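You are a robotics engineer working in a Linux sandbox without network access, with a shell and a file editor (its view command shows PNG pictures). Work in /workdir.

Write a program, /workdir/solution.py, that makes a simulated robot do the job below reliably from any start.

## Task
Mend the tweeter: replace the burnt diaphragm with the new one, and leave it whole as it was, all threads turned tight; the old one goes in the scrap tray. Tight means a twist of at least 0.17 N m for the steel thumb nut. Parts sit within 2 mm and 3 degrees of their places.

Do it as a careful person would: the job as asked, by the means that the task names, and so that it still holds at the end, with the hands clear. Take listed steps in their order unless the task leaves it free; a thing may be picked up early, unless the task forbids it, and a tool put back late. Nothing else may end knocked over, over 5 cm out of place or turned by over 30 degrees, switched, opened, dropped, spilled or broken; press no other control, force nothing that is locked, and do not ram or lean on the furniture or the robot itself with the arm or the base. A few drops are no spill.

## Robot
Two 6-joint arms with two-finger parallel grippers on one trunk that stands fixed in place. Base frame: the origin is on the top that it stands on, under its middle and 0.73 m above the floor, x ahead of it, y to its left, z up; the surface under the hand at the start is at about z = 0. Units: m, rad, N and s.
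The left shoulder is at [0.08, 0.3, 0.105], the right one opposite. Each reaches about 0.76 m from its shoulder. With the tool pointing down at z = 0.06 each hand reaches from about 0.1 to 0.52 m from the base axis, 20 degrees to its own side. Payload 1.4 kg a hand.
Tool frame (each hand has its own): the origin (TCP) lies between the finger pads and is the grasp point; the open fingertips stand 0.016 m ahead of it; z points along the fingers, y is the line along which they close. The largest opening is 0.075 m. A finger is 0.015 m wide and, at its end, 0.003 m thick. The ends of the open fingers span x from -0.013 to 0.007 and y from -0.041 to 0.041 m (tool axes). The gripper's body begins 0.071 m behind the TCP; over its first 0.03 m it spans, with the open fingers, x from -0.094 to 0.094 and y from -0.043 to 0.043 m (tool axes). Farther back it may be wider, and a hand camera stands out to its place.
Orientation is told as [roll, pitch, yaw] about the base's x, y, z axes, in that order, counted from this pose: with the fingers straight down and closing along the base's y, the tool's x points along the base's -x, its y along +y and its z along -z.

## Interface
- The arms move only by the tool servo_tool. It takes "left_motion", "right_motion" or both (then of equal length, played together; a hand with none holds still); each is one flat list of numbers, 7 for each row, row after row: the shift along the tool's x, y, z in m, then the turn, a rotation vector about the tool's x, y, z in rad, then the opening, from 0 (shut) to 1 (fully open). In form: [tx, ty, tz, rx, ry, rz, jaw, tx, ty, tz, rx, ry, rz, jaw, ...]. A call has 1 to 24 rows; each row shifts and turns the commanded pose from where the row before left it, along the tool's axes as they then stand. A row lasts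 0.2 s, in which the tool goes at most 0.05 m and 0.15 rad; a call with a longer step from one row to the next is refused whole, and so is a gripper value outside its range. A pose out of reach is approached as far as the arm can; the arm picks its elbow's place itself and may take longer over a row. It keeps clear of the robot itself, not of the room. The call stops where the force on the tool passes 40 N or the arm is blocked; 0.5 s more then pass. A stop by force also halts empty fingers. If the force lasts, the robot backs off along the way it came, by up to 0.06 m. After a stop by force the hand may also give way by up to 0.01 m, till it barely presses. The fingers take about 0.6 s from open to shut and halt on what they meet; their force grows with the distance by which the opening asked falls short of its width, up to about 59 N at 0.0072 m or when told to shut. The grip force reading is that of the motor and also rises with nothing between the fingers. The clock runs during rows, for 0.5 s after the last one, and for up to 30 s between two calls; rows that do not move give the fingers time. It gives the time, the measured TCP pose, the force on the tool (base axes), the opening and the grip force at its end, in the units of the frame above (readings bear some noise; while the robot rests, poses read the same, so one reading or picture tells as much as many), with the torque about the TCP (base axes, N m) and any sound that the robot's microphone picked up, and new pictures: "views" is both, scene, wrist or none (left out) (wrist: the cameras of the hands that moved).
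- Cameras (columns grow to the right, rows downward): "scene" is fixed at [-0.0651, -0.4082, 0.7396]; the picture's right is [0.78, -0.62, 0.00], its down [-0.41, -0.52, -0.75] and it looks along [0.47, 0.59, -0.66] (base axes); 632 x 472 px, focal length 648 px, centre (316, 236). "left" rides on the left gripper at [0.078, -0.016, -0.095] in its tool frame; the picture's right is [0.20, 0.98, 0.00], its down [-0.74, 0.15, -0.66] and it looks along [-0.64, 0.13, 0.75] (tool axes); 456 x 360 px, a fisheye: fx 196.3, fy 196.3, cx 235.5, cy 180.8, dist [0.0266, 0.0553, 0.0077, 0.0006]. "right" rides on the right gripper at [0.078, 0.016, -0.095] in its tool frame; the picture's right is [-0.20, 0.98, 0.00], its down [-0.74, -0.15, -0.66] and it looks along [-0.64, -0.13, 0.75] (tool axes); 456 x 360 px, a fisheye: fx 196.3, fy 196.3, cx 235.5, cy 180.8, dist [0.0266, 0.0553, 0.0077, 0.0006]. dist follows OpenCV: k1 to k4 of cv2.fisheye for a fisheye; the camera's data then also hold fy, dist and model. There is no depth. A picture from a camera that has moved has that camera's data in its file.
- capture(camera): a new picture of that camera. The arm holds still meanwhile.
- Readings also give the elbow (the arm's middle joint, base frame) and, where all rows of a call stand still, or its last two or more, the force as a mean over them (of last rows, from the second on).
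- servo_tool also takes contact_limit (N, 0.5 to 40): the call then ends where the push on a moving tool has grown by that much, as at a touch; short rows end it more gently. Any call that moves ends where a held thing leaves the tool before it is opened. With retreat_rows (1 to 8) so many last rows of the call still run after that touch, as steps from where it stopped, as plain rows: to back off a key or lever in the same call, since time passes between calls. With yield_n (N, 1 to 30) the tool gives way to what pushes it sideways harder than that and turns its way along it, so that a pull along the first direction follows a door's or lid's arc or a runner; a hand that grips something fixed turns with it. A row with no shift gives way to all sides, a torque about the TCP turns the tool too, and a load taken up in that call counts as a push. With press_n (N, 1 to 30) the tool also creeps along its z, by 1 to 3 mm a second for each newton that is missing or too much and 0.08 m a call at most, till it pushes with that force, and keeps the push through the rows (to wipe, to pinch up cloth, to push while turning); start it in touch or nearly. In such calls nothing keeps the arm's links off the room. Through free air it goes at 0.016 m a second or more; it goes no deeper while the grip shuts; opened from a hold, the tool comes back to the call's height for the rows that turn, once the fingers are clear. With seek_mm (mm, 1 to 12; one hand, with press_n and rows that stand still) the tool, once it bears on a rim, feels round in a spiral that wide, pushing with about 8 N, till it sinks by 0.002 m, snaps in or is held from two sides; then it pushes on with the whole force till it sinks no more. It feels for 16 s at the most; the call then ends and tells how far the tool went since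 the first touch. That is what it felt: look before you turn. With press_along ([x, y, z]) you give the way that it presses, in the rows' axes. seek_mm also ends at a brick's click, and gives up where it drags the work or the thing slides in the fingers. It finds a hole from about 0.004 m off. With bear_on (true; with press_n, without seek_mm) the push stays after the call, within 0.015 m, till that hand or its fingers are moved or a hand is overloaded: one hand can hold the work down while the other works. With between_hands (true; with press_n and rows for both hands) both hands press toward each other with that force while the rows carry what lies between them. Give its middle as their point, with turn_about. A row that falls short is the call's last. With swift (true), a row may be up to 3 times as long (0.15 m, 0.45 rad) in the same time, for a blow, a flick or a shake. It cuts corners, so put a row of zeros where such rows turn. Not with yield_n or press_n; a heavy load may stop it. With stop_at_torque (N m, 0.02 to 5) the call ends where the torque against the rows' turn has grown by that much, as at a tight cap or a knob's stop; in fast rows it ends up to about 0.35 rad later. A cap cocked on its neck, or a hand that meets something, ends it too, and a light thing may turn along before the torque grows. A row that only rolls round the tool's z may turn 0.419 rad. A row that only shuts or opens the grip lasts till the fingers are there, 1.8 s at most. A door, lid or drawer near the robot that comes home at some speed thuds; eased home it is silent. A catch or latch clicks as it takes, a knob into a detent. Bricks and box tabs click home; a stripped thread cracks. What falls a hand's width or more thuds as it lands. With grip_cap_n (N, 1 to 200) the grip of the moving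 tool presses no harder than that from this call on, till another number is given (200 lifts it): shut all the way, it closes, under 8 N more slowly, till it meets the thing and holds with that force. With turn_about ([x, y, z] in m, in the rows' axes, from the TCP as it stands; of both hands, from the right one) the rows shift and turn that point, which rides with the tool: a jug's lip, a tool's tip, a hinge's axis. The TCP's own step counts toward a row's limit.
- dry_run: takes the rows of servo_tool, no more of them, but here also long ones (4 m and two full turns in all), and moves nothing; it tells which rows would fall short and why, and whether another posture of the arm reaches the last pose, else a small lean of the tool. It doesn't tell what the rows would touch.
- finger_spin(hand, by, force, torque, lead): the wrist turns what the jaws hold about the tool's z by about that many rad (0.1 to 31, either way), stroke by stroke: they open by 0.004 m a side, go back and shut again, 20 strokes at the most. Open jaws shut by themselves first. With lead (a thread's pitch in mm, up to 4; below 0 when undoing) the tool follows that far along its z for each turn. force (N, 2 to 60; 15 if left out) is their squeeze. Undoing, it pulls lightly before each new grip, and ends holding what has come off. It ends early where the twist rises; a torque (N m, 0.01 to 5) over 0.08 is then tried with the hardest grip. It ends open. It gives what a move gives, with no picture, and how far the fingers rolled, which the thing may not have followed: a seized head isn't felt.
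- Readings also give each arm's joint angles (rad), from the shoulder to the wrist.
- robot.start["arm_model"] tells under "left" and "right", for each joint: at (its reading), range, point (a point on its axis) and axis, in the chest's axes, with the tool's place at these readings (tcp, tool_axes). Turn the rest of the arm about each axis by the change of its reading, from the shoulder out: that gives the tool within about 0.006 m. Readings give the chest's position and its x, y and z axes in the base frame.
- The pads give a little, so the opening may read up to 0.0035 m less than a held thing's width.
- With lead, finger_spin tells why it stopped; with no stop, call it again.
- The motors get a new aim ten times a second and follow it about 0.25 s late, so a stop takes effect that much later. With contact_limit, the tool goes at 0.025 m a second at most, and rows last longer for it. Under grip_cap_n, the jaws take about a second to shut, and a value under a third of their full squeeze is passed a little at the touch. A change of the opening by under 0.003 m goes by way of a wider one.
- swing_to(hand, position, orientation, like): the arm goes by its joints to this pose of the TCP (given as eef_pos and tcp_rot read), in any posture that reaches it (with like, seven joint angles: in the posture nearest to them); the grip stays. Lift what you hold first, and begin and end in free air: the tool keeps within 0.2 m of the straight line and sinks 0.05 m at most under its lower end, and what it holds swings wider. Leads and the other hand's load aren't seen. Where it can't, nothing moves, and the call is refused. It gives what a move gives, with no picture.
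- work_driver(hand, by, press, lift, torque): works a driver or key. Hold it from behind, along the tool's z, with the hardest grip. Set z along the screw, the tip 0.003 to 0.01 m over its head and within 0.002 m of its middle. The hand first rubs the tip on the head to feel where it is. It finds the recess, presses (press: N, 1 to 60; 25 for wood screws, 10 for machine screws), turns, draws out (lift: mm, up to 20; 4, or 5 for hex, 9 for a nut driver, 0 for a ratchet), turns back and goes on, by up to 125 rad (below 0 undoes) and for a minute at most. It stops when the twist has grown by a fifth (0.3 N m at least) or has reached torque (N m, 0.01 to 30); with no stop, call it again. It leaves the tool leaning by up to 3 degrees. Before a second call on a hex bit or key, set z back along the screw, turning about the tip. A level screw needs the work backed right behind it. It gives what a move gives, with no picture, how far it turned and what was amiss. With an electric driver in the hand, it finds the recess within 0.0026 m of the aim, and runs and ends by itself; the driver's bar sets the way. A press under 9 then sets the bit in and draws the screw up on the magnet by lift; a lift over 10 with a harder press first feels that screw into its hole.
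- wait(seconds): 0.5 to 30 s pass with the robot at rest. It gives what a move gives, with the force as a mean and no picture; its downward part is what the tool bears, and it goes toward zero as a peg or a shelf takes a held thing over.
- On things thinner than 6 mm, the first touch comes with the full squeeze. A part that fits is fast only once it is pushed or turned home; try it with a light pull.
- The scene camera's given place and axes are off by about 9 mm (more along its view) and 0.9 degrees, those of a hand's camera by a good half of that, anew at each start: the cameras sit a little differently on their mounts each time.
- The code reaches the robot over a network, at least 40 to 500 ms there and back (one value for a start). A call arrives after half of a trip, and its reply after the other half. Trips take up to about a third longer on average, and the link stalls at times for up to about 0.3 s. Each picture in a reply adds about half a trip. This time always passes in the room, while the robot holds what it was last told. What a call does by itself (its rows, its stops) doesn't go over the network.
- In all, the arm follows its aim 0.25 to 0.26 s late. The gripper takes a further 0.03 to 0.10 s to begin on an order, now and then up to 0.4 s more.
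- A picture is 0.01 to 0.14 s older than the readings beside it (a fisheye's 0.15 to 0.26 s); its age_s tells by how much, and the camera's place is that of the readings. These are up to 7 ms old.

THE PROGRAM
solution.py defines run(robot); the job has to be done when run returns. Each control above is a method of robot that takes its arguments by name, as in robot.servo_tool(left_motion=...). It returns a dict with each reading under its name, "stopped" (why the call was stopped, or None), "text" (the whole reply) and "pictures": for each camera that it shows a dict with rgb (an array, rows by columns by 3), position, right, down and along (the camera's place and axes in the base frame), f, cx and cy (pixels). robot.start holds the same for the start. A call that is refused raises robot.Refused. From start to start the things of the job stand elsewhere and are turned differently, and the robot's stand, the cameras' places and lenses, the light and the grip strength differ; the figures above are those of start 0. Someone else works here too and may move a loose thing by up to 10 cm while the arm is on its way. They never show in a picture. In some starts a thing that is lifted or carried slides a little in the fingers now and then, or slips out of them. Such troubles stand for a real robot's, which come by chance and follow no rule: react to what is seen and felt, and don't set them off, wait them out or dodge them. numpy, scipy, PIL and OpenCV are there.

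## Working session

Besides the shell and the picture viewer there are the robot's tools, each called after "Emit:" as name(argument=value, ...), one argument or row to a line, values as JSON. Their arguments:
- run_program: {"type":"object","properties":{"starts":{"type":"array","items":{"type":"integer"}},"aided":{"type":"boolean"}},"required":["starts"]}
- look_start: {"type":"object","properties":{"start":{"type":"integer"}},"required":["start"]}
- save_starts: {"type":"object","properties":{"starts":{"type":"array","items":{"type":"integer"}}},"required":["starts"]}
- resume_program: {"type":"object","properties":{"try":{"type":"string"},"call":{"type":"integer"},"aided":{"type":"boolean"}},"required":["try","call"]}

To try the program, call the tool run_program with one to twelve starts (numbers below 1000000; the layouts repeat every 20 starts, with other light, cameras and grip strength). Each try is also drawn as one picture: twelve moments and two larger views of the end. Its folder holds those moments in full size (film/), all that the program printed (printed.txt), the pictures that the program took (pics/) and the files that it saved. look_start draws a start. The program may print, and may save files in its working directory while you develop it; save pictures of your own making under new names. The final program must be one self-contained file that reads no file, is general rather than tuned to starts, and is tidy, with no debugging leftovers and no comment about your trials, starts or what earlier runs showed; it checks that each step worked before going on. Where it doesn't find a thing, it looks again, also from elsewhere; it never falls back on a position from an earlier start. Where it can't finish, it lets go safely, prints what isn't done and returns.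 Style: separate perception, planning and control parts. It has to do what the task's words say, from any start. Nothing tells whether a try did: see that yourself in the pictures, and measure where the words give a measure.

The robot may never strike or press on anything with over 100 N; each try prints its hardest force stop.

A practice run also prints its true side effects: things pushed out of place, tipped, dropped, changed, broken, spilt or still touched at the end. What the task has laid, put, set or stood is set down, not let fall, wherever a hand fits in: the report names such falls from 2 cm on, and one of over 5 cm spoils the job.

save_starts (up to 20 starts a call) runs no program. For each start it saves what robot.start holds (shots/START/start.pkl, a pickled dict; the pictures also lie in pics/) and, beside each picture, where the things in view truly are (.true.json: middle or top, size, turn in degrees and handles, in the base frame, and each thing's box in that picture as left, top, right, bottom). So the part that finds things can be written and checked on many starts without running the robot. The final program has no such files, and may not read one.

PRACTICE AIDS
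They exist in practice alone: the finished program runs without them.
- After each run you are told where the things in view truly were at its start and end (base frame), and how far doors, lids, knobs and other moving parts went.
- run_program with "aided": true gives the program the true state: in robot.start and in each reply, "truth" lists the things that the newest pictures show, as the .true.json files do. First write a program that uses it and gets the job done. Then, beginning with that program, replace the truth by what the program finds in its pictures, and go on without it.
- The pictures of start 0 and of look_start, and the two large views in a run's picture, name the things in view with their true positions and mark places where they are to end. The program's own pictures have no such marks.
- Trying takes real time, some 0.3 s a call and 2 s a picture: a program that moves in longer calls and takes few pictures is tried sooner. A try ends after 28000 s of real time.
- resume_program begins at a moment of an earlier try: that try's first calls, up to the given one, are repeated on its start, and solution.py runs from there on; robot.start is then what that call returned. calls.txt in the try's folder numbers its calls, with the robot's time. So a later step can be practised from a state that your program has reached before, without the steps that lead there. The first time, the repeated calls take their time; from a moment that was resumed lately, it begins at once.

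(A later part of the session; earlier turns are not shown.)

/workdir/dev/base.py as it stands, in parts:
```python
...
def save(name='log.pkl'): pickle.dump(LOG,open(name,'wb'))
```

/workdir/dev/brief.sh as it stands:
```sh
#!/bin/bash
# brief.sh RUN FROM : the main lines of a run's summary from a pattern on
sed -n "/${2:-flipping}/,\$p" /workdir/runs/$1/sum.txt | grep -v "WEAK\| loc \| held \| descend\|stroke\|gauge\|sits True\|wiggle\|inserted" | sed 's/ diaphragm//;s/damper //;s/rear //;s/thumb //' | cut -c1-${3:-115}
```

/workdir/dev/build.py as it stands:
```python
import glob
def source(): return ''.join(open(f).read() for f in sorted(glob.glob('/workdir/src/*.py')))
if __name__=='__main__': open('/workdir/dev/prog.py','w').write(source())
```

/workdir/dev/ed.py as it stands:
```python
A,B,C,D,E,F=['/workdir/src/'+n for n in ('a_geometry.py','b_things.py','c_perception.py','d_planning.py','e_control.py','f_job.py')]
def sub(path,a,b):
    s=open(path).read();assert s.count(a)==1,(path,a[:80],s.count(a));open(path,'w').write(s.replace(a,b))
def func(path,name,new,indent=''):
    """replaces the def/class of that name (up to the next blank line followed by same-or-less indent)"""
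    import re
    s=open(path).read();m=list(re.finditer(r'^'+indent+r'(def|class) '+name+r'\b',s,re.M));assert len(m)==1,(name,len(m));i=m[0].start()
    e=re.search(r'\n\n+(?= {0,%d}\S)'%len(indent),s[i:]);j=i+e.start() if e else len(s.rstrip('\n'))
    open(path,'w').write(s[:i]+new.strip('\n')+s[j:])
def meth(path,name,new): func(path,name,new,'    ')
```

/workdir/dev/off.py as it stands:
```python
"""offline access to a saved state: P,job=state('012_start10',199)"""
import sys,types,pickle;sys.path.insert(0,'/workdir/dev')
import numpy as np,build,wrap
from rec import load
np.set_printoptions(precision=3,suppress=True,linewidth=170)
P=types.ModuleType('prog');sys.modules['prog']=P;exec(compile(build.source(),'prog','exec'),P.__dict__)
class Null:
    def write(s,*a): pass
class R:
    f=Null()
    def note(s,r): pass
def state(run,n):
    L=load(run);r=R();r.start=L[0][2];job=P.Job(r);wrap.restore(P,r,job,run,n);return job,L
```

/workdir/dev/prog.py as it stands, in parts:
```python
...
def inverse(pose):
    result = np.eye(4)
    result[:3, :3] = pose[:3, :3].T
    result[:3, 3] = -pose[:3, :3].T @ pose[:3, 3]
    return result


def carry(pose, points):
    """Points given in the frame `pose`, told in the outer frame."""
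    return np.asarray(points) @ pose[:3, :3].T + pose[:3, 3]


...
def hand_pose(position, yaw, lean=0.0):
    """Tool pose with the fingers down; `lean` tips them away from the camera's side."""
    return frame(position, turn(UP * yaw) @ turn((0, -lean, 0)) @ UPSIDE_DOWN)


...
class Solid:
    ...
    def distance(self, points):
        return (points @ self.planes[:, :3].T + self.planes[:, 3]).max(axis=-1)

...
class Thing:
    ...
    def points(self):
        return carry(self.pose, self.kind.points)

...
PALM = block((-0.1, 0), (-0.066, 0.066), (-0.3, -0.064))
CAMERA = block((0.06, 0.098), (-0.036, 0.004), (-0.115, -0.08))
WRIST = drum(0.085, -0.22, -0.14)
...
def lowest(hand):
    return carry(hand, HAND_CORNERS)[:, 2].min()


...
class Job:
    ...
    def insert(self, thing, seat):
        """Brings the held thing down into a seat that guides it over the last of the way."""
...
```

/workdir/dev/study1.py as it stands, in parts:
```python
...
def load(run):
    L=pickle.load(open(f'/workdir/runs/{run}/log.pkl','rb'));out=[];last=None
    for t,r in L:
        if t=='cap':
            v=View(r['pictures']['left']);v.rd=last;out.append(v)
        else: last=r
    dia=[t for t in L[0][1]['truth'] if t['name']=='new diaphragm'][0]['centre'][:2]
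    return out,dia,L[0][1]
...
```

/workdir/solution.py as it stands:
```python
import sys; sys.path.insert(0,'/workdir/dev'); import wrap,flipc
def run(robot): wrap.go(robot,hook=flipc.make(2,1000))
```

```bash
cd /workdir && dev/brief.sh 021_start82 flipping 150 | head -70; echo; dev/brief.sh 021_start96 flipping 150 | head -50
```

```text
@134 flipping
#148 press -0.5 0.8 -4.6 e[-0.7 -1.9 -1.0] z25 TILT111 dy58.3
@152 FLIPPED cover 180
#158 ident cover guess 241 311 11 0.77 axis -0.00 -0.00 -1.00 e[0.1 0.7 -0.4] z11 TILT180 dy-12.2
== #158 t355 put_aside cover at 233 305 55
#168 fingers o0.0041 g52.4 tilt 179 tcp 283 322 60 lean -0.45
#170 taken o0.0039 g52.7 yaw-1.28 lean-0.44 e[-0.2 -1.1 2.4] z12 TILT177 dy-13.1
#175 press 0.7 2.0 -0.2 e[1.8 -2.6 0.6] z-10 TILT91 dy-29.7
#177 fingers o0.0042 g8.1 tilt 91 tcp 244 385 62 lean 1.14
#180 fingers o0.0165 g0.0 tilt 90 tcp 237 347 58 lean 1.14
#187 ident cover guess 347 95 25 0.98 NONE e[42.0 -279.4 -18.0] z-10 TILT90 dy36.9
#191 ident cover guess 312 393 11 0.23 NONE e[26.0 31.5 -37.0] z-4 TILT78 dy45.9
#196 ident cover guess 316 120 55 0.18 NONE e[-29.2 -273.0 44.0] z11 TILT180 dy41.9
#202 ident cover guess 342 388 11 0.57 axis -0.00 0.00 -1.00 e[0.1 -0.2 -0.1] z11 TILT180 dy41.8
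== #202 t438 put_aside cover at 335 394 55
#213 fingers o0.0034 g53.4 tilt 178 tcp 284 379 61 lean -0.45
#215 taken o0.0031 g53.5 yaw-1.27 lean-0.46 e[1.7 0.4 2.7] z10 TILT176 dy42.2
#220 press 3.6 1.7 -0.0 e[-0.4 -1.5 0.4] z-10 TILT92 dy31.5
#222 fingers o0.0024 g53.3 tilt 92 tcp 321 329 65 lean 1.14
#225 fingers o0.0158 g0.0 tilt 90 tcp 291 302 63 lean 1.18
#232 ident cover guess 297 368 11 0.72 axis -0.00 -0.00 -1.00 e[0.2 -0.0 -0.0] z11 TILT180 dy-40.7
== #232 t489 put_aside cover at 339 393 55
#242 fingers o0.0058 g53.0 tilt 178 tcp 289 378 60 lean -0.45
#244 taken o0.0054 g52.3 yaw-1.27 lean-0.45 e[2.6 -0.2 2.8] z9 TILT174 dy-38.8
#249 press 3.8 2.6 4.7 e[3.4 1.3 4.5] z-12 TILT97 dy16.6
#251 fingers o0.0048 g12.6 tilt 98 tcp 321 330 68 lean 1.15
#254 fingers o0.016 g0.0 tilt 173 tcp 292 302 65 lean 1.19
#262 ident cover guess 346 92 25 1.05 NONE e[13.8 -309.8 14.0] z11 TILT180 dy10.9
#266 ident cover guess 323 394 11 0.54 axis -0.00 0.00 -1.00 e[-0.4 0.5 -0.2] z11 TILT180 dy11.0
== #266 t549 put_aside cover at 320 401 55
#277 fingers o0.0066 g52.9 tilt 178 tcp 275 374 61 lean -0.45
#279 taken o0.0065 g53.0 yaw-1.01 lean-0.45 e[0.4 2.0 1.0] z12 TILT177 dy13.0
#284 press 1.2 0.4 -0.5 e[0.8 -1.7 -0.9] z-11 TILT92 dy-31.5
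#286 fingers o0.0069 g7.8 tilt 93 tcp 318 328 65 lean 1.15
#289 fingers o0.016 g0.0 tilt 173 tcp 290 301 66 lean 1.19
#297 ident cover guess 346 91 25 1.00 NONE e[20.2 -306.6 14.0] z11 TILT180 dy-45.1
#301 ident cover guess 318 391 11 0.55 axis -0.00 0.00 -1.00 e[-0.2 0.0 -0.2] z11 TILT180 dy-44.9
== #301 t611 put_aside cover at 314 397 55
#312 fingers o0.0061 g52.7 tilt 179 tcp 269 370 61 lean -0.45
#314 taken o0.0061 g53.4 yaw-1.02 lean-0.45 e[0.8 -0.4 0.2] z16 TILT179 dy-44.3
#319 press 3.0 0.8 1.2 e[1.1 -1.2 0.4] z-10 TILT90 dy29.9
#321 fingers o0.0065 g13.0 tilt 90 tcp 319 328 65 lean 1.14
#324 fingers o0.0157 g0.0 tilt 171 tcp 291 299 65 lean 1.19
#332 ident cover guess 346 91 25 1.00 NONE e[13.1 -300.6 14.0] z11 TILT180 dy29.9
#336 ident cover guess 324 386 11 0.57 axis -0.00 0.00 -1.00 e[-0.2 0.8 -0.3] z11 TILT180 dy30.0
== #336 t674 put_aside cover at 322 392 55
#348 fingers o0.0036 g53.1 tilt 178 tcp 276 365 60 lean -0.45
#350 taken o0.0023 g53.6 yaw-1.01 lean-0.45 e[1.9 -0.8 2.6] z12 TILT176 dy27.3
#355 press 1.8 1.6 1.1 e[-0.3 -1.4 1.6] z-10 TILT93 dy-31.6
#357 fingers o0.0023 g52.5 tilt 93 tcp 319 329 65 lean 1.14
#360 fingers o0.0166 g0.0 tilt 90 tcp 290 302 64 lean 1.19
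#368 ident cover guess 293 368 11 0.76 axis -0.00 -0.00 -1.00 e[-0.2 0.9 -0.1] z11 TILT180 dy-21.8
== #368 t727 put_aside cover at 304 398 55
#379 fingers o0.0065 g52.6 tilt 179 tcp 260 371 60 lean -0.45
#381 taken o0.0064 g52.9 yaw-1.02 lean-0.45 e[0.3 2.4 2.0] z12 TILT176 dy-18.9
#386 press 1.6 1.2 0.6 e[-0.2 -1.6 -0.3] z-3 TILT93 dy29.7
#388 fingers o0.0066 g13.1 tilt 93 tcp 319 330 65 lean 1.15
#391 fingers o0.0158 g0.2 tilt 90 tcp 289 300 64 lean 1.18
#399 ident cover guess 294 369 11 0.73 axis -0.00 -0.00 -1.00 e[-0.6 0.5 -0.1] z11 TILT180 dy7.4
== #399 t779 put_aside cover at 330 400 55
#410 fingers o0.0058 g52.8 tilt 179 tcp 285 373 61 lean -0.45
#412 taken o0.0059 g52.8 yaw-1.00 lean-0.45 e[1.2 0.2 2.6] z8 TILT176 dy8.6
#417 press 2.0 1.8 1.6 e[0.2 -0.0 1.1] z-4 TILT93 dy-21.6
#419 fingers o0.0064 g13.2 tilt 93 tcp 317 329 65 lean 1.13
#422 fingers o0.0165 g0.1 tilt 174 tcp 288 299 62 lean 1.17
#430 ident cover guess 346 91 25 1.06 NONE e[-8.9 -310.4 14.0] z11 TILT180 dy-20.1
#434 ident cover guess 310 118 55 0.17 NONE e[-44.6 -282.0 44.0] z11 TILT180 dy-20.1
#438 ident cover guess 350 387 11 0.54 axis 0.00 0.00 -1.00 e[0.1 0.1 -0.2] z11 TILT180 dy-20.6
== #438 t850 put_aside cover at 344 402 55
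#449 fingers o0.0061 g53.1 tilt 180 tcp 298 375 61 lean -0.45

@145 flipping
#160 press -0.0 -0.7 -4.2 e[1.5 -2.0 0.8] z30 TILT111 dy-31.0
#161 STOP out of reach
@163 FLIPPED cover 180
#169 ident cover guess 401 317 11 0.95 axis -0.00 -0.00 -1.00 e[0.2 1.0 -0.1] z11 TILT180 dy41.6
== #169 t370 put_aside cover at 387 312 55
#181 fingers o0.0062 g52.1 tilt 177 tcp 334 312 60 lean -0.45
#183 taken o0.0065 g52.3 yaw-1.54 lean-0.45 e[2.3 0.2 2.0] z8 TILT175 dy41.0
#188 press -1.6 -1.9 6.4 e[-0.5 1.2 -1.0] z-5 TILT94 dy-32.8
#189 STOP out of reach
#190 fingers o0.0063 g7.2 tilt 100 tcp 424 278 66 lean 1.08
!! #191 cover: the arm was stopped on its way 
#193 fingers o0.0161 g0.0 tilt 180 tcp 437 281 72 lean 1.12
#204 ident cover guess 339 96 25 0.97 NONE e[-201.5 -219.1 25.0] z0 TILT180 dy56.3
#208 ident cover guess 317 110 55 0.94 NONE e[-223.3 -203.9 55.0] z0 TILT180 dy56.3
#214 ident cover guess 325 93 55 1.00 NONE e[-215.5 -221.2 55.0] z0 TILT180 dy56.3
#222 ident cover guess 354 85 25 0.99 NONE e[-187.0 -230.3 25.0] z0 TILT180 dy56.3
!! #234 cover: the rear cover is not in sight 
#236 fingers o0.0751 g0.1 tilt 180 tcp 330 -17 171 lean 0.45
#241 ident cover guess 354 85 25 1.00 NONE e[-187.1 -230.2 25.0] z0 TILT180 dy56.3
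#251 ident cover guess 339 96 25 0.97 NONE e[-202.0 -218.8 25.0] z0 TILT180 dy56.3
#255 ident cover guess 317 110 55 0.94 NONE e[-223.9 -203.9 55.0] z0 TILT180 dy56.3
#261 ident cover guess 325 93 55 0.99 NONE e[-215.6 -221.2 55.0] z0 TILT180 dy56.3
!! #277 cover: the rear cover is not in sight 
#279 fingers o0.0751 g0.2 tilt 180 tcp 333 -15 171 lean 0.44
#284 ident cover guess 354 85 25 1.00 NONE e[-187.2 -230.2 25.0] z0 TILT180 dy56.3
#290 ident cover guess 347 107 25 0.99 NONE e[-194.0 -208.2 25.0] z0 TILT180 dy56.3
#298 ident cover guess 316 111 55 0.84 NONE e[-224.2 -202.9 55.0] z0 TILT180 dy56.3
#304 ident cover guess 325 93 55 0.99 NONE e[-215.7 -221.1 55.0] z0 TILT180 dy56.3
!! #320 cover: the rear cover is not in sight 
#322 fingers o0.0751 g0.1 tilt 180 tcp 331 -14 171 lean 0.44
#327 ident cover guess 354 85 25 0.99 NONE e[-187.1 -230.2 25.0] z0 TILT180 dy56.3
#337 ident cover guess 339 96 25 0.94 NONE e[-202.0 -218.8 25.0] z0 TILT180 dy56.3
#341 ident cover guess 317 110 55 0.97 NONE e[-223.4 -204.0 55.0] z0 TILT180 dy56.3
#347 ident cover guess 325 93 55 1.00 NONE e[-215.6 -221.3 55.0] z0 TILT180 dy56.3
!! #363 cover: the rear cover is not in sight 
#365 fingers o0.0751 g0.0 tilt 180 tcp 327 -15 171 lean 0.44
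#370 ident cover guess 354 85 25 1.00 NONE e[-187.1 -230.3 25.0] z0 TILT180 dy56.3
#380 ident cover guess 339 97 25 1.00 NONE e[-202.3 -218.0 25.0] z0 TILT180 dy56.3
#384 ident cover guess 317 111 55 0.97 NONE e[-223.9 -203.3 55.0] z0 TILT180 dy56.3
#390 ident cover guess 325 93 55 1.06 NONE e[-215.7 -221.2 55.0] z0 TILT180 dy56.3
!! #406 cover: the rear cover is not in sight 
#408 fingers o0.0751 g0.1 tilt 180 tcp 330 -15 170 lean 0.44
#413 ident cover guess 354 85 25 1.00 NONE e[-187.5 -230.0 25.0] z0 TILT180 dy56.3
#423 ident cover guess 339 96 25 0.95 NONE e[-201.9 -218.9 25.0] z0 TILT180 dy56.3
#427 ident cover guess 316 111 55 0.83 NONE e[-224.1 -202.7 55.0] z0 TILT180 dy56.3
#433 ident cover guess 325 93 55 1.00 NONE e[-215.6 -221.2 55.0] z0 TILT180 dy56.3
!! #449 cover: the rear cover is not in sight 
#451 fingers o0.0751 g0.0 tilt 180 tcp 331 -18 170 lean 0.44
#456 ident cover guess 354 85 25 1.00 NONE e[-187.1 -230.3 25.0] z0 TILT180 dy56.3
```

```bash
cd /workdir && grep -A1 "^#18[6-9] \|^#16[01] " runs/021_start96/log.txt | cut -c1-420; echo; dev/brief.sh 021_start82 "#449" 150 | head -12;  grep -A1 "^#4[56][0-9] " runs/021_start82/log.txt | grep -A1 "reach\|block" | head -8 | cut -c1-520; python3 -c "
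import pickle,numpy as np
s=pickle.load(open('shots/0/start.pkl','rb'));print(s['arm_model']['left']['range'])"
```

```text
#160 servo  t353.5 w4 o0.0288 g35.8 F[-1.0, -1.1, 2.3] T[-0.59, 0.52, -0.19]  
     at 382.8 339.9 92.8 yaw 0.98 lag 3.0 0.6 4.2 e[1.5 -2.0 0.8] z30 TILT111 dy-31.0
--
#161 servo  t355.1 w5 o0.075 g0.1 F[-0.5, -0.4, -0.3] T[-0.08, 0.05, -0.03]  left hand out of reach, approached as far as the arm can: row 1 (row 1: the arm can't take that pose from this posture; short by 0.0 m and 0.052 rad)
     at 382.6 340.3 92.4 yaw 0.98 lag 0.0 0.0 0.0 
--
#186 servo  t395.9 w2 o0.0065 g52.0 F[1.3, -0.3, -1.0] T[-0.07, 0.1, -0.03]  
     at 426.4 281.3 70.9 yaw 0.02 lag 7.7 -0.7 11.2 e[-1.2 1.6 0.6] z-5 TILT95 dy-33.2
#187 servo  t396.9 w2 o0.0065 g52.3 F[-2.3, -0.4, 8.1] T[-0.14, 1.56, -0.13]  
     at 427.4 280.7 70.5 yaw 0.02 lag 8.7 -0.3 7.8 e[-1.2 2.9 0.5] z-5 TILT95 dy-32.3
--
#188 servo  t398.4 w5 o0.0065 g51.8 F[-12.0, 3.1, 29.7] T[-0.39, 5.38, -0.47]  
     at 427.7 279.2 69.0 yaw 0.01 lag 10.3 1.7 -8.4 e[-0.5 1.2 -1.0] z-5 TILT94 dy-32.8
--
#189 servo  t400.1 w6 o0.0063 g7.2 F[0.8, -0.3, -0.6] T[-0.01, 0.18, -0.05]  left hand out of reach, approached as far as the arm can: row 1 (row 1: the arm can't take that pose from this posture; short by 0.0 m and 0.105 rad)
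     at 423.9 278.4 66.0 yaw 0.01 lag 0.0 0.0 0.0 

#449 fingers o0.0061 g53.1 tilt 180 tcp 298 375 61 lean -0.45
#451 taken o0.0058 g52.7 yaw-1.01 lean-0.45 e[1.6 -0.5 1.9] z11 TILT177 dy-21.4
#456 press 2.5 1.1 2.8 e[1.2 -1.7 2.6] z3 TILT92 dy-38.5
#458 fingers o0.0059 g12.2 tilt 92 tcp 318 328 67 lean 1.15
#461 fingers o0.0153 g0.0 tilt 174 tcp 290 298 63 lean 1.18
#463 STOP out of reach
!! #463 cover: the arm was stopped on its way 
#465 fingers o0.0153 g0.1 tilt 180 tcp 243 241 177 lean 1.24
#467 STOP out of reach
!! #467 cover: the arm was stopped on its way 
#469 fingers o0.0751 g0.1 tilt 180 tcp 243 241 177 lean 1.24
#471 STOP out of reach
#463 servo  t890.1 w3 o0.0153 g0.0 F[7.2, 4.0, -2.3] T[0.09, 0.09, -0.2]  left hand out of reach, approached as far as the arm can: row 6 (row 6: joint 4, 6 at its end (1 is at the shoulder); short by 0.026 m and 0.14 rad)
     at 243.1 240.6 176.7 yaw 0.66 lag 0.0 0.0 0.0 
--
#467 servo  t893.0 w2 o0.0153 g0.0 F[6.3, 0.6, 0.8] T[0.07, 0.14, -0.14]  left hand out of reach, approached as far as the arm can: row 1 (row 1: joint 4, 6 at its end (1 is at the shoulder); short by 0.006 m and 0.052 rad)
     at 243.0 241.2 177.4 yaw 0.66 lag 0.0 0.0 0.0 
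[[-2.58309, 3.01942], [-1.53589, 2.05949], [0.0, 0.0], [0.03491, 3.05433], [-1.53589, 1.53589], [0.03491, 3.10669], [-2.05949, 2.05949]]
```

```bash
cd /workdir && cat > /tmp/t2.py <<'EOF'
import sys;sys.path.insert(0,'/workdir/dev')
from rec import load
import numpy as np
for run,ns in (('021_start82',(455,456,460,462,463,467)),('021_start96',(159,160,161,186,187,188,189))):
    L=load(run)
    for n in ns:
        nm,kw,r=L[n]
        if nm=='servo_tool': print(n,len(kw['left_motion'])//7,r['left_joint angles'],r['left_ft_force'],r['left_elbow'],[l for l in r['text'].split('\n') if 'allow' in l and 'left' in l][:1])
    print(np.reshape(L[ns[-1]][1]['left_motion'],(-1,7))[:5].round(3))
EOF
python3 /tmp/t2.py | cut -c1-330
```

```text
455 2 [0.358, -0.386, 0.0, 2.655, 0.216, 2.529, 0.81] [-0.7, -0.3, -1.9] [-0.0133, 0.327, 0.3472] ["left joints allow a turn about the tool's z of: [3.142, -1.222]"]
456 4 [0.37, -0.36, 0.0, 2.674, 0.148, 2.573, 0.808] [-1.0, -0.3, 3.3] [-0.0069, 0.3236, 0.35] ["left joints allow a turn about the tool's z of: [3.142, -1.222]"]
460 2 [0.592, -0.332, 0.0, 2.634, 0.487, 2.717, 1.19] [2.2, 1.5, 1.0] [0.0051, 0.3359, 0.353] ["left joints allow a turn about the tool's z of: [3.665, -0.698]"]
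462 14 [0.969, -0.131, 0.0, 2.403, 1.314, 2.684, 2.032] [1.6, 1.9, -0.7] [0.0501, 0.3117, 0.3693] ["left joints allow a turn about the tool's z of: [4.363, 0.0]"]
463 24 [1.047, -0.494, 0.0, 2.276, 1.449, 2.812, 1.925] [7.2, 4.0, -2.3] [0.0091, 0.3909, 0.3374] ["left joints allow a turn about the tool's z of: [3.84, 0.0]"]
467 24 [1.047, -0.506, 0.0, 2.276, 1.443, 2.817, 1.92] [6.3, 0.6, 0.8] [0.0088, 0.3925, 0.3371] ["left joints allow a turn about the tool's z of: [3.84, 0.0]"]
[[-0.006 -0.002 -0.002  0.028 -0.041 -0.035  0.213]
 [-0.006 -0.002 -0.002  0.036 -0.02  -0.018  0.213]
 [-0.006 -0.002 -0.002  0.037 -0.023 -0.016  0.213]
 [-0.003 -0.001 -0.001  0.066 -0.058  0.027  0.213]
 [-0.003 -0.001 -0.001  0.066 -0.058  0.027  0.213]]
159 19 [0.38, -0.021, 0.0, 2.381, -0.038, 2.826, 0.63] [-0.4, -0.8, -0.6] [0.0735, 0.2946, 0.3706] ["left joints allow a turn about the tool's z of: [2.793, -1.396]"]
160 7 [0.386, 0.066, 0.0, 2.428, -0.185, 2.854, 0.637] [-1.0, -1.1, 2.3] [0.094, 0.2858, 0.3679] ["left joints allow a turn about the tool's z of: [2.793, -1.396]"]
161 2 [0.384, 0.065, 0.0, 2.428, -0.178, 2.85, 0.639] [-0.5, -0.4, -0.3] [0.0958, 0.2862, 0.3687] ["left joints allow a turn about the tool's z of: [2.793, -1.396]"]
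186 2 [0.148, -0.051, 0.0, 2.494, -0.326, 1.696, 0.084] [1.3, -0.3, -1.0] [0.0668, 0.2958, 0.3694] ["left joints allow a turn about the tool's z of: [2.094, -1.92]"]
187 2 [0.148, -0.044, 0.0, 2.501, -0.349, 1.695, 0.08] [-2.3, -0.4, 8.1] [0.0659, 0.2979, 0.3686] ["left joints allow a turn about the tool's z of: [2.094, -1.92]"]
188 5 [0.15, -0.04, 0.0, 2.503, -0.354, 1.691, 0.08] [-12.0, 3.1, 29.7] [0.0667, 0.2957, 0.3704] ["left joints allow a turn about the tool's z of: [2.094, -1.92]"]
189 2 [0.15, -0.045, 0.0, 2.496, -0.314, 1.682, 0.084] [0.8, -0.3, -0.6] [0.0681, 0.2965, 0.3696] ["left joints allow a turn about the tool's z of: [2.094, -1.92]"]
[[0.    0.    0.    0.    0.    0.    0.073]
 [0.    0.    0.    0.    0.    0.    0.073]]
```

```bash
cd /workdir && cat > /tmp/e7.py <<'EOF'
import sys; sys.path.insert(0,'/workdir/dev')
from ed import *
func(D,'clearance','''
def clearance(hand, jaws, points):
    """How far the hand with these jaws stays from the points that it does not pass over."""
    higher = carry(inverse(hand), points[points[:, 2] > lowest(hand) + 0.001])
    return min(solid.distance(higher).min(initial=1.0) for solid in jaws + [PALM, CAMERA, WRIST])
''')
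EOF
python3 /tmp/e7.py && python3 dev/build.py && python3 - <<'EOF'
import sys;sys.path.insert(0,'/workdir/dev')
from off import *
for l in (-0.7,-0.4,0,0.1,0.22,0.45,0.8):
    h=P.hand_pose((0,0,0),0,l);print(l,round(P.lowest(h)+0.001,4),round(P.carry(h,P.FINGERTIP*(1,0,1))[2]-0.001,4))
EOF
cp dev/prog.py solution.py
```

```text
-0.7 -0.0179 -0.0108
-0.4 -0.0187 -0.0143
0 -0.017 -0.017
0.1 -0.0175 -0.0173
0.22 -0.0179 -0.0174
0.45 -0.0178 -0.0171
0.8 -0.0158 -0.0149
```

Emit:
run_program(
  starts=[100,101,102],
)

```text
start 100: the program ran to its end; ended at 947 s after 475 calls; force stops 0; side effects: none; picture: runs/022_start100/film.png
truly, at the start (base frame, m): new diaphragm middle [0.337, 0.199, 0.02], turned 57.0 degrees; rear cover middle [0.367, 0.065, 0.069], turned -90.0 degrees; steel thumb nut middle [0.41, 0.065, 0.089], turned -90.0 degrees; steel thumb nut middle [0.346, 0.102, 0.089], turned -90.0 degrees; steel thumb nut middle [0.346, 0.028, 0.089], turned -90.0 degrees; scrap tray top [0.387, -0.145, 0.015], turned -90.0 degrees; scrap tray middle [0.387, -0.145, 0.023], turned -90.0 degrees; horn tweeter magnet middle [0.367, 0.065, 0.049], turned -90.0 degrees; repair board middle [0.357, 0.065, 0.006], turned -90.0 degrees; tweeter leaflet middle [0.643, 0.049, 0.133], turned -91.0 degrees; flight case left latch middle [0.488, -0.617, -0.015], turned to 0.0 degrees (shut 0.0, open 70.0)
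truly, at the end (base frame, m): rear cover middle [0.367, 0.065, 0.069], turned -90.0 degrees; steel thumb nut middle [0.41, 0.065, 0.089], turned 164.0 degrees; steel thumb nut middle [0.346, 0.102, 0.089], turned 29.0 degrees; steel thumb nut middle [0.346, 0.028, 0.089], turned -114.0 degrees; burnt diaphragm middle [0.39, -0.147, 0.024], turned -120.0 degrees; scrap tray top [0.387, -0.145, 0.015], turned -90.0 degrees; horn tweeter magnet middle [0.367, 0.065, 0.049], turned -90.0 degrees; scrap tray middle [0.387, -0.145, 0.023], turned -90.0 degrees; repair board middle [0.357, 0.065, 0.006], turned -90.0 degrees; flight case left latch middle [0.488, -0.617, -0.015], turned to 0.0 degrees (shut 0.0, open 70.0)
truly, parts that move: flight case left latch turns from 0 (shut) to 70 (open) degrees: 0 at the start, 0 to 0 on the way, 0 at the end
thumb nut: it slipped from the fingers
thumb nut: it has slid in the fingers
thumb nut: it has slid in the fingers
The tweeter is mended.

start 101: the program ran to its end; ended at 835 s after 415 calls; force stops 0; side effects: none; picture: runs/022_start101/film.png
truly, at the start (base frame, m): new diaphragm middle [0.389, 0.327, 0.02], turned 105.0 degrees; rear cover middle [0.367, 0.065, 0.069], turned -90.0 degrees; steel thumb nut middle [0.41, 0.065, 0.089], turned -90.0 degrees; steel thumb nut middle [0.346, 0.102, 0.089], turned -90.0 degrees; steel thumb nut middle [0.346, 0.028, 0.089], turned -90.0 degrees; scrap tray top [0.387, -0.145, 0.015], turned -90.0 degrees; scrap tray middle [0.387, -0.145, 0.023], turned -90.0 degrees; horn tweeter magnet middle [0.367, 0.065, 0.049], turned -90.0 degrees; repair board middle [0.357, 0.065, 0.006], turned -90.0 degrees; tweeter leaflet middle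 [0.65, 0.06, 0.133], turned -93.0 degrees; flight case left latch middle [0.488, -0.617, -0.015], turned to 0.0 degrees (shut 0.0, open 70.0); cable reeler crank middle [0.306, 0.68, 0.312], turned to 0.0 degrees (shut 0.0, open 360.0)
truly, at the end (base frame, m): rear cover middle [0.366, 0.065, 0.069], turned -91.0 degrees; steel thumb nut middle [0.41, 0.065, 0.089], turned -111.0 degrees; steel thumb nut middle [0.346, 0.103, 0.089], turned 171.0 degrees; steel thumb nut middle [0.345, 0.028, 0.089], turned -143.0 degrees; burnt diaphragm middle [0.383, -0.145, 0.024], turned -89.0 degrees; scrap tray top [0.387, -0.145, 0.015], turned -90.0 degrees; horn tweeter magnet middle [0.367, 0.065, 0.049], turned -90.0 degrees; repair board middle [0.357, 0.065, 0.006], turned -90.0 degrees; scrap tray middle [0.387, -0.145, 0.023], turned -90.0 degrees; flight case left latch middle [0.488, -0.617, -0.015], turned to 0.0 degrees (shut 0.0, open 70.0); tweeter leaflet middle [0.65, 0.06, 0.133], turned -93.0 degrees
truly, parts that move: flight case left latch turns from 0 (shut) to 70 (open) degrees: 0 at the start, 0 to 0 on the way, 0 at the end; cable reeler crank turns from 0 (shut) to 360 (open) degrees: 0 at the start, 0 to 0 on the way, 0 at the end
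thumb nut: it has slid in the fingers
The tweeter is mended.

start 102: the program ran to its end; ended at 833 s after 460 calls; force stops 0; side effects: none; picture: runs/022_start102/film.png
truly, at the start (base frame, m): new diaphragm middle [0.379, 0.266, 0.02], turned -56.0 degrees; rear cover middle [0.367, 0.065, 0.069], turned -90.0 degrees; steel thumb nut middle [0.41, 0.065, 0.089], turned -90.0 degrees; steel thumb nut middle [0.346, 0.102, 0.089], turned -90.0 degrees; steel thumb nut middle [0.346, 0.028, 0.089], turned -90.0 degrees; scrap tray top [0.387, -0.145, 0.015], turned -90.0 degrees; scrap tray middle [0.387, -0.145, 0.023], turned -90.0 degrees; horn tweeter magnet middle [0.367, 0.065, 0.049], turned -90.0 degrees; repair board middle [0.357, 0.065, 0.006], turned -90.0 degrees; tweeter leaflet middle [0.636, 0.164, 0.133], turned -91.0 degrees; flight case left latch middle [0.488, -0.617, -0.015], turned to 0.0 degrees (shut 0.0, open 70.0); cable reeler crank middle [0.306, 0.68, 0.312], turned to 0.0 degrees (shut 0.0, open 360.0)
truly, at the end (base frame, m): rear cover middle [0.368, 0.064, 0.069], turned -90.0 degrees; steel thumb nut middle [0.41, 0.065, 0.089], turned -28.0 degrees; steel thumb nut middle [0.346, 0.102, 0.089], turned 174.0 degrees; steel thumb nut middle [0.346, 0.028, 0.089], turned 132.0 degrees; burnt diaphragm middle [0.39, -0.148, 0.024], turned -105.0 degrees; scrap tray top [0.387, -0.145, 0.015], turned -90.0 degrees; horn tweeter magnet middle [0.367, 0.065, 0.049], turned -90.0 degrees; repair board middle [0.357, 0.065, 0.006], turned -90.0 degrees; scrap tray middle [0.387, -0.145, 0.023], turned -90.0 degrees; flight case left latch middle [0.488, -0.617, -0.015], turned to 0.0 degrees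 (shut 0.0, open 70.0); tweeter leaflet middle [0.636, 0.164, 0.133], turned -91.0 degrees
truly, parts that move: flight case left latch turns from 0 (shut) to 70 (open) degrees: 0 at the start, 0 to 0 on the way, 0 at the end; cable reeler crank turns from 0 (shut) to 360 (open) degrees: 0 at the start, 0 to 0 on the way, 0 at the end
thumb nut: it slipped from the fingers
damper cap: it has slid in the fingers
rear cover: it slipped from the fingers
The tweeter is mended.
```

```bash
cd /workdir && cp solution.py bak/solution_022.py && mkdir -p bak/src_022 && cp src/*.py bak/src_022/ && ls v | head -30; ls runs/022_start100/film | head -20; python3 - <<'EOF'
from PIL import Image
import glob
im=Image.open(sorted(glob.glob('/workdir/runs/022_start100/film/*'))[0]);print(im.size)
w,h=im.size
im.crop((int(w*.45),int(h*.05),int(w*.95),int(h*.65))).resize((1264,1132),Image.LANCZOS).save('/workdir/v/leaf.png')
EOF
```

```text
a.png
leaf.png
m.png
nut3.pkl
nuts_012_start0.pkl
nuts_012_start10.pkl
nuts_012_start14.pkl
nuts_012_start18.pkl
scenes0.png
scenes12.png
scenes16.png
scenes4.png
scenes8.png
scenes_rest.png
views_012_start10.pkl
views_013_start24.pkl
views_014_start42.pkl
00_0s.png
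01_40s.png
02_77s.png
03_99s.png
04_141s.png
05_213s.png
06_302s.png
07_424s.png
08_585s.png
09_690s.png
10_812s.png
11_947s.png
(640, 400)
```

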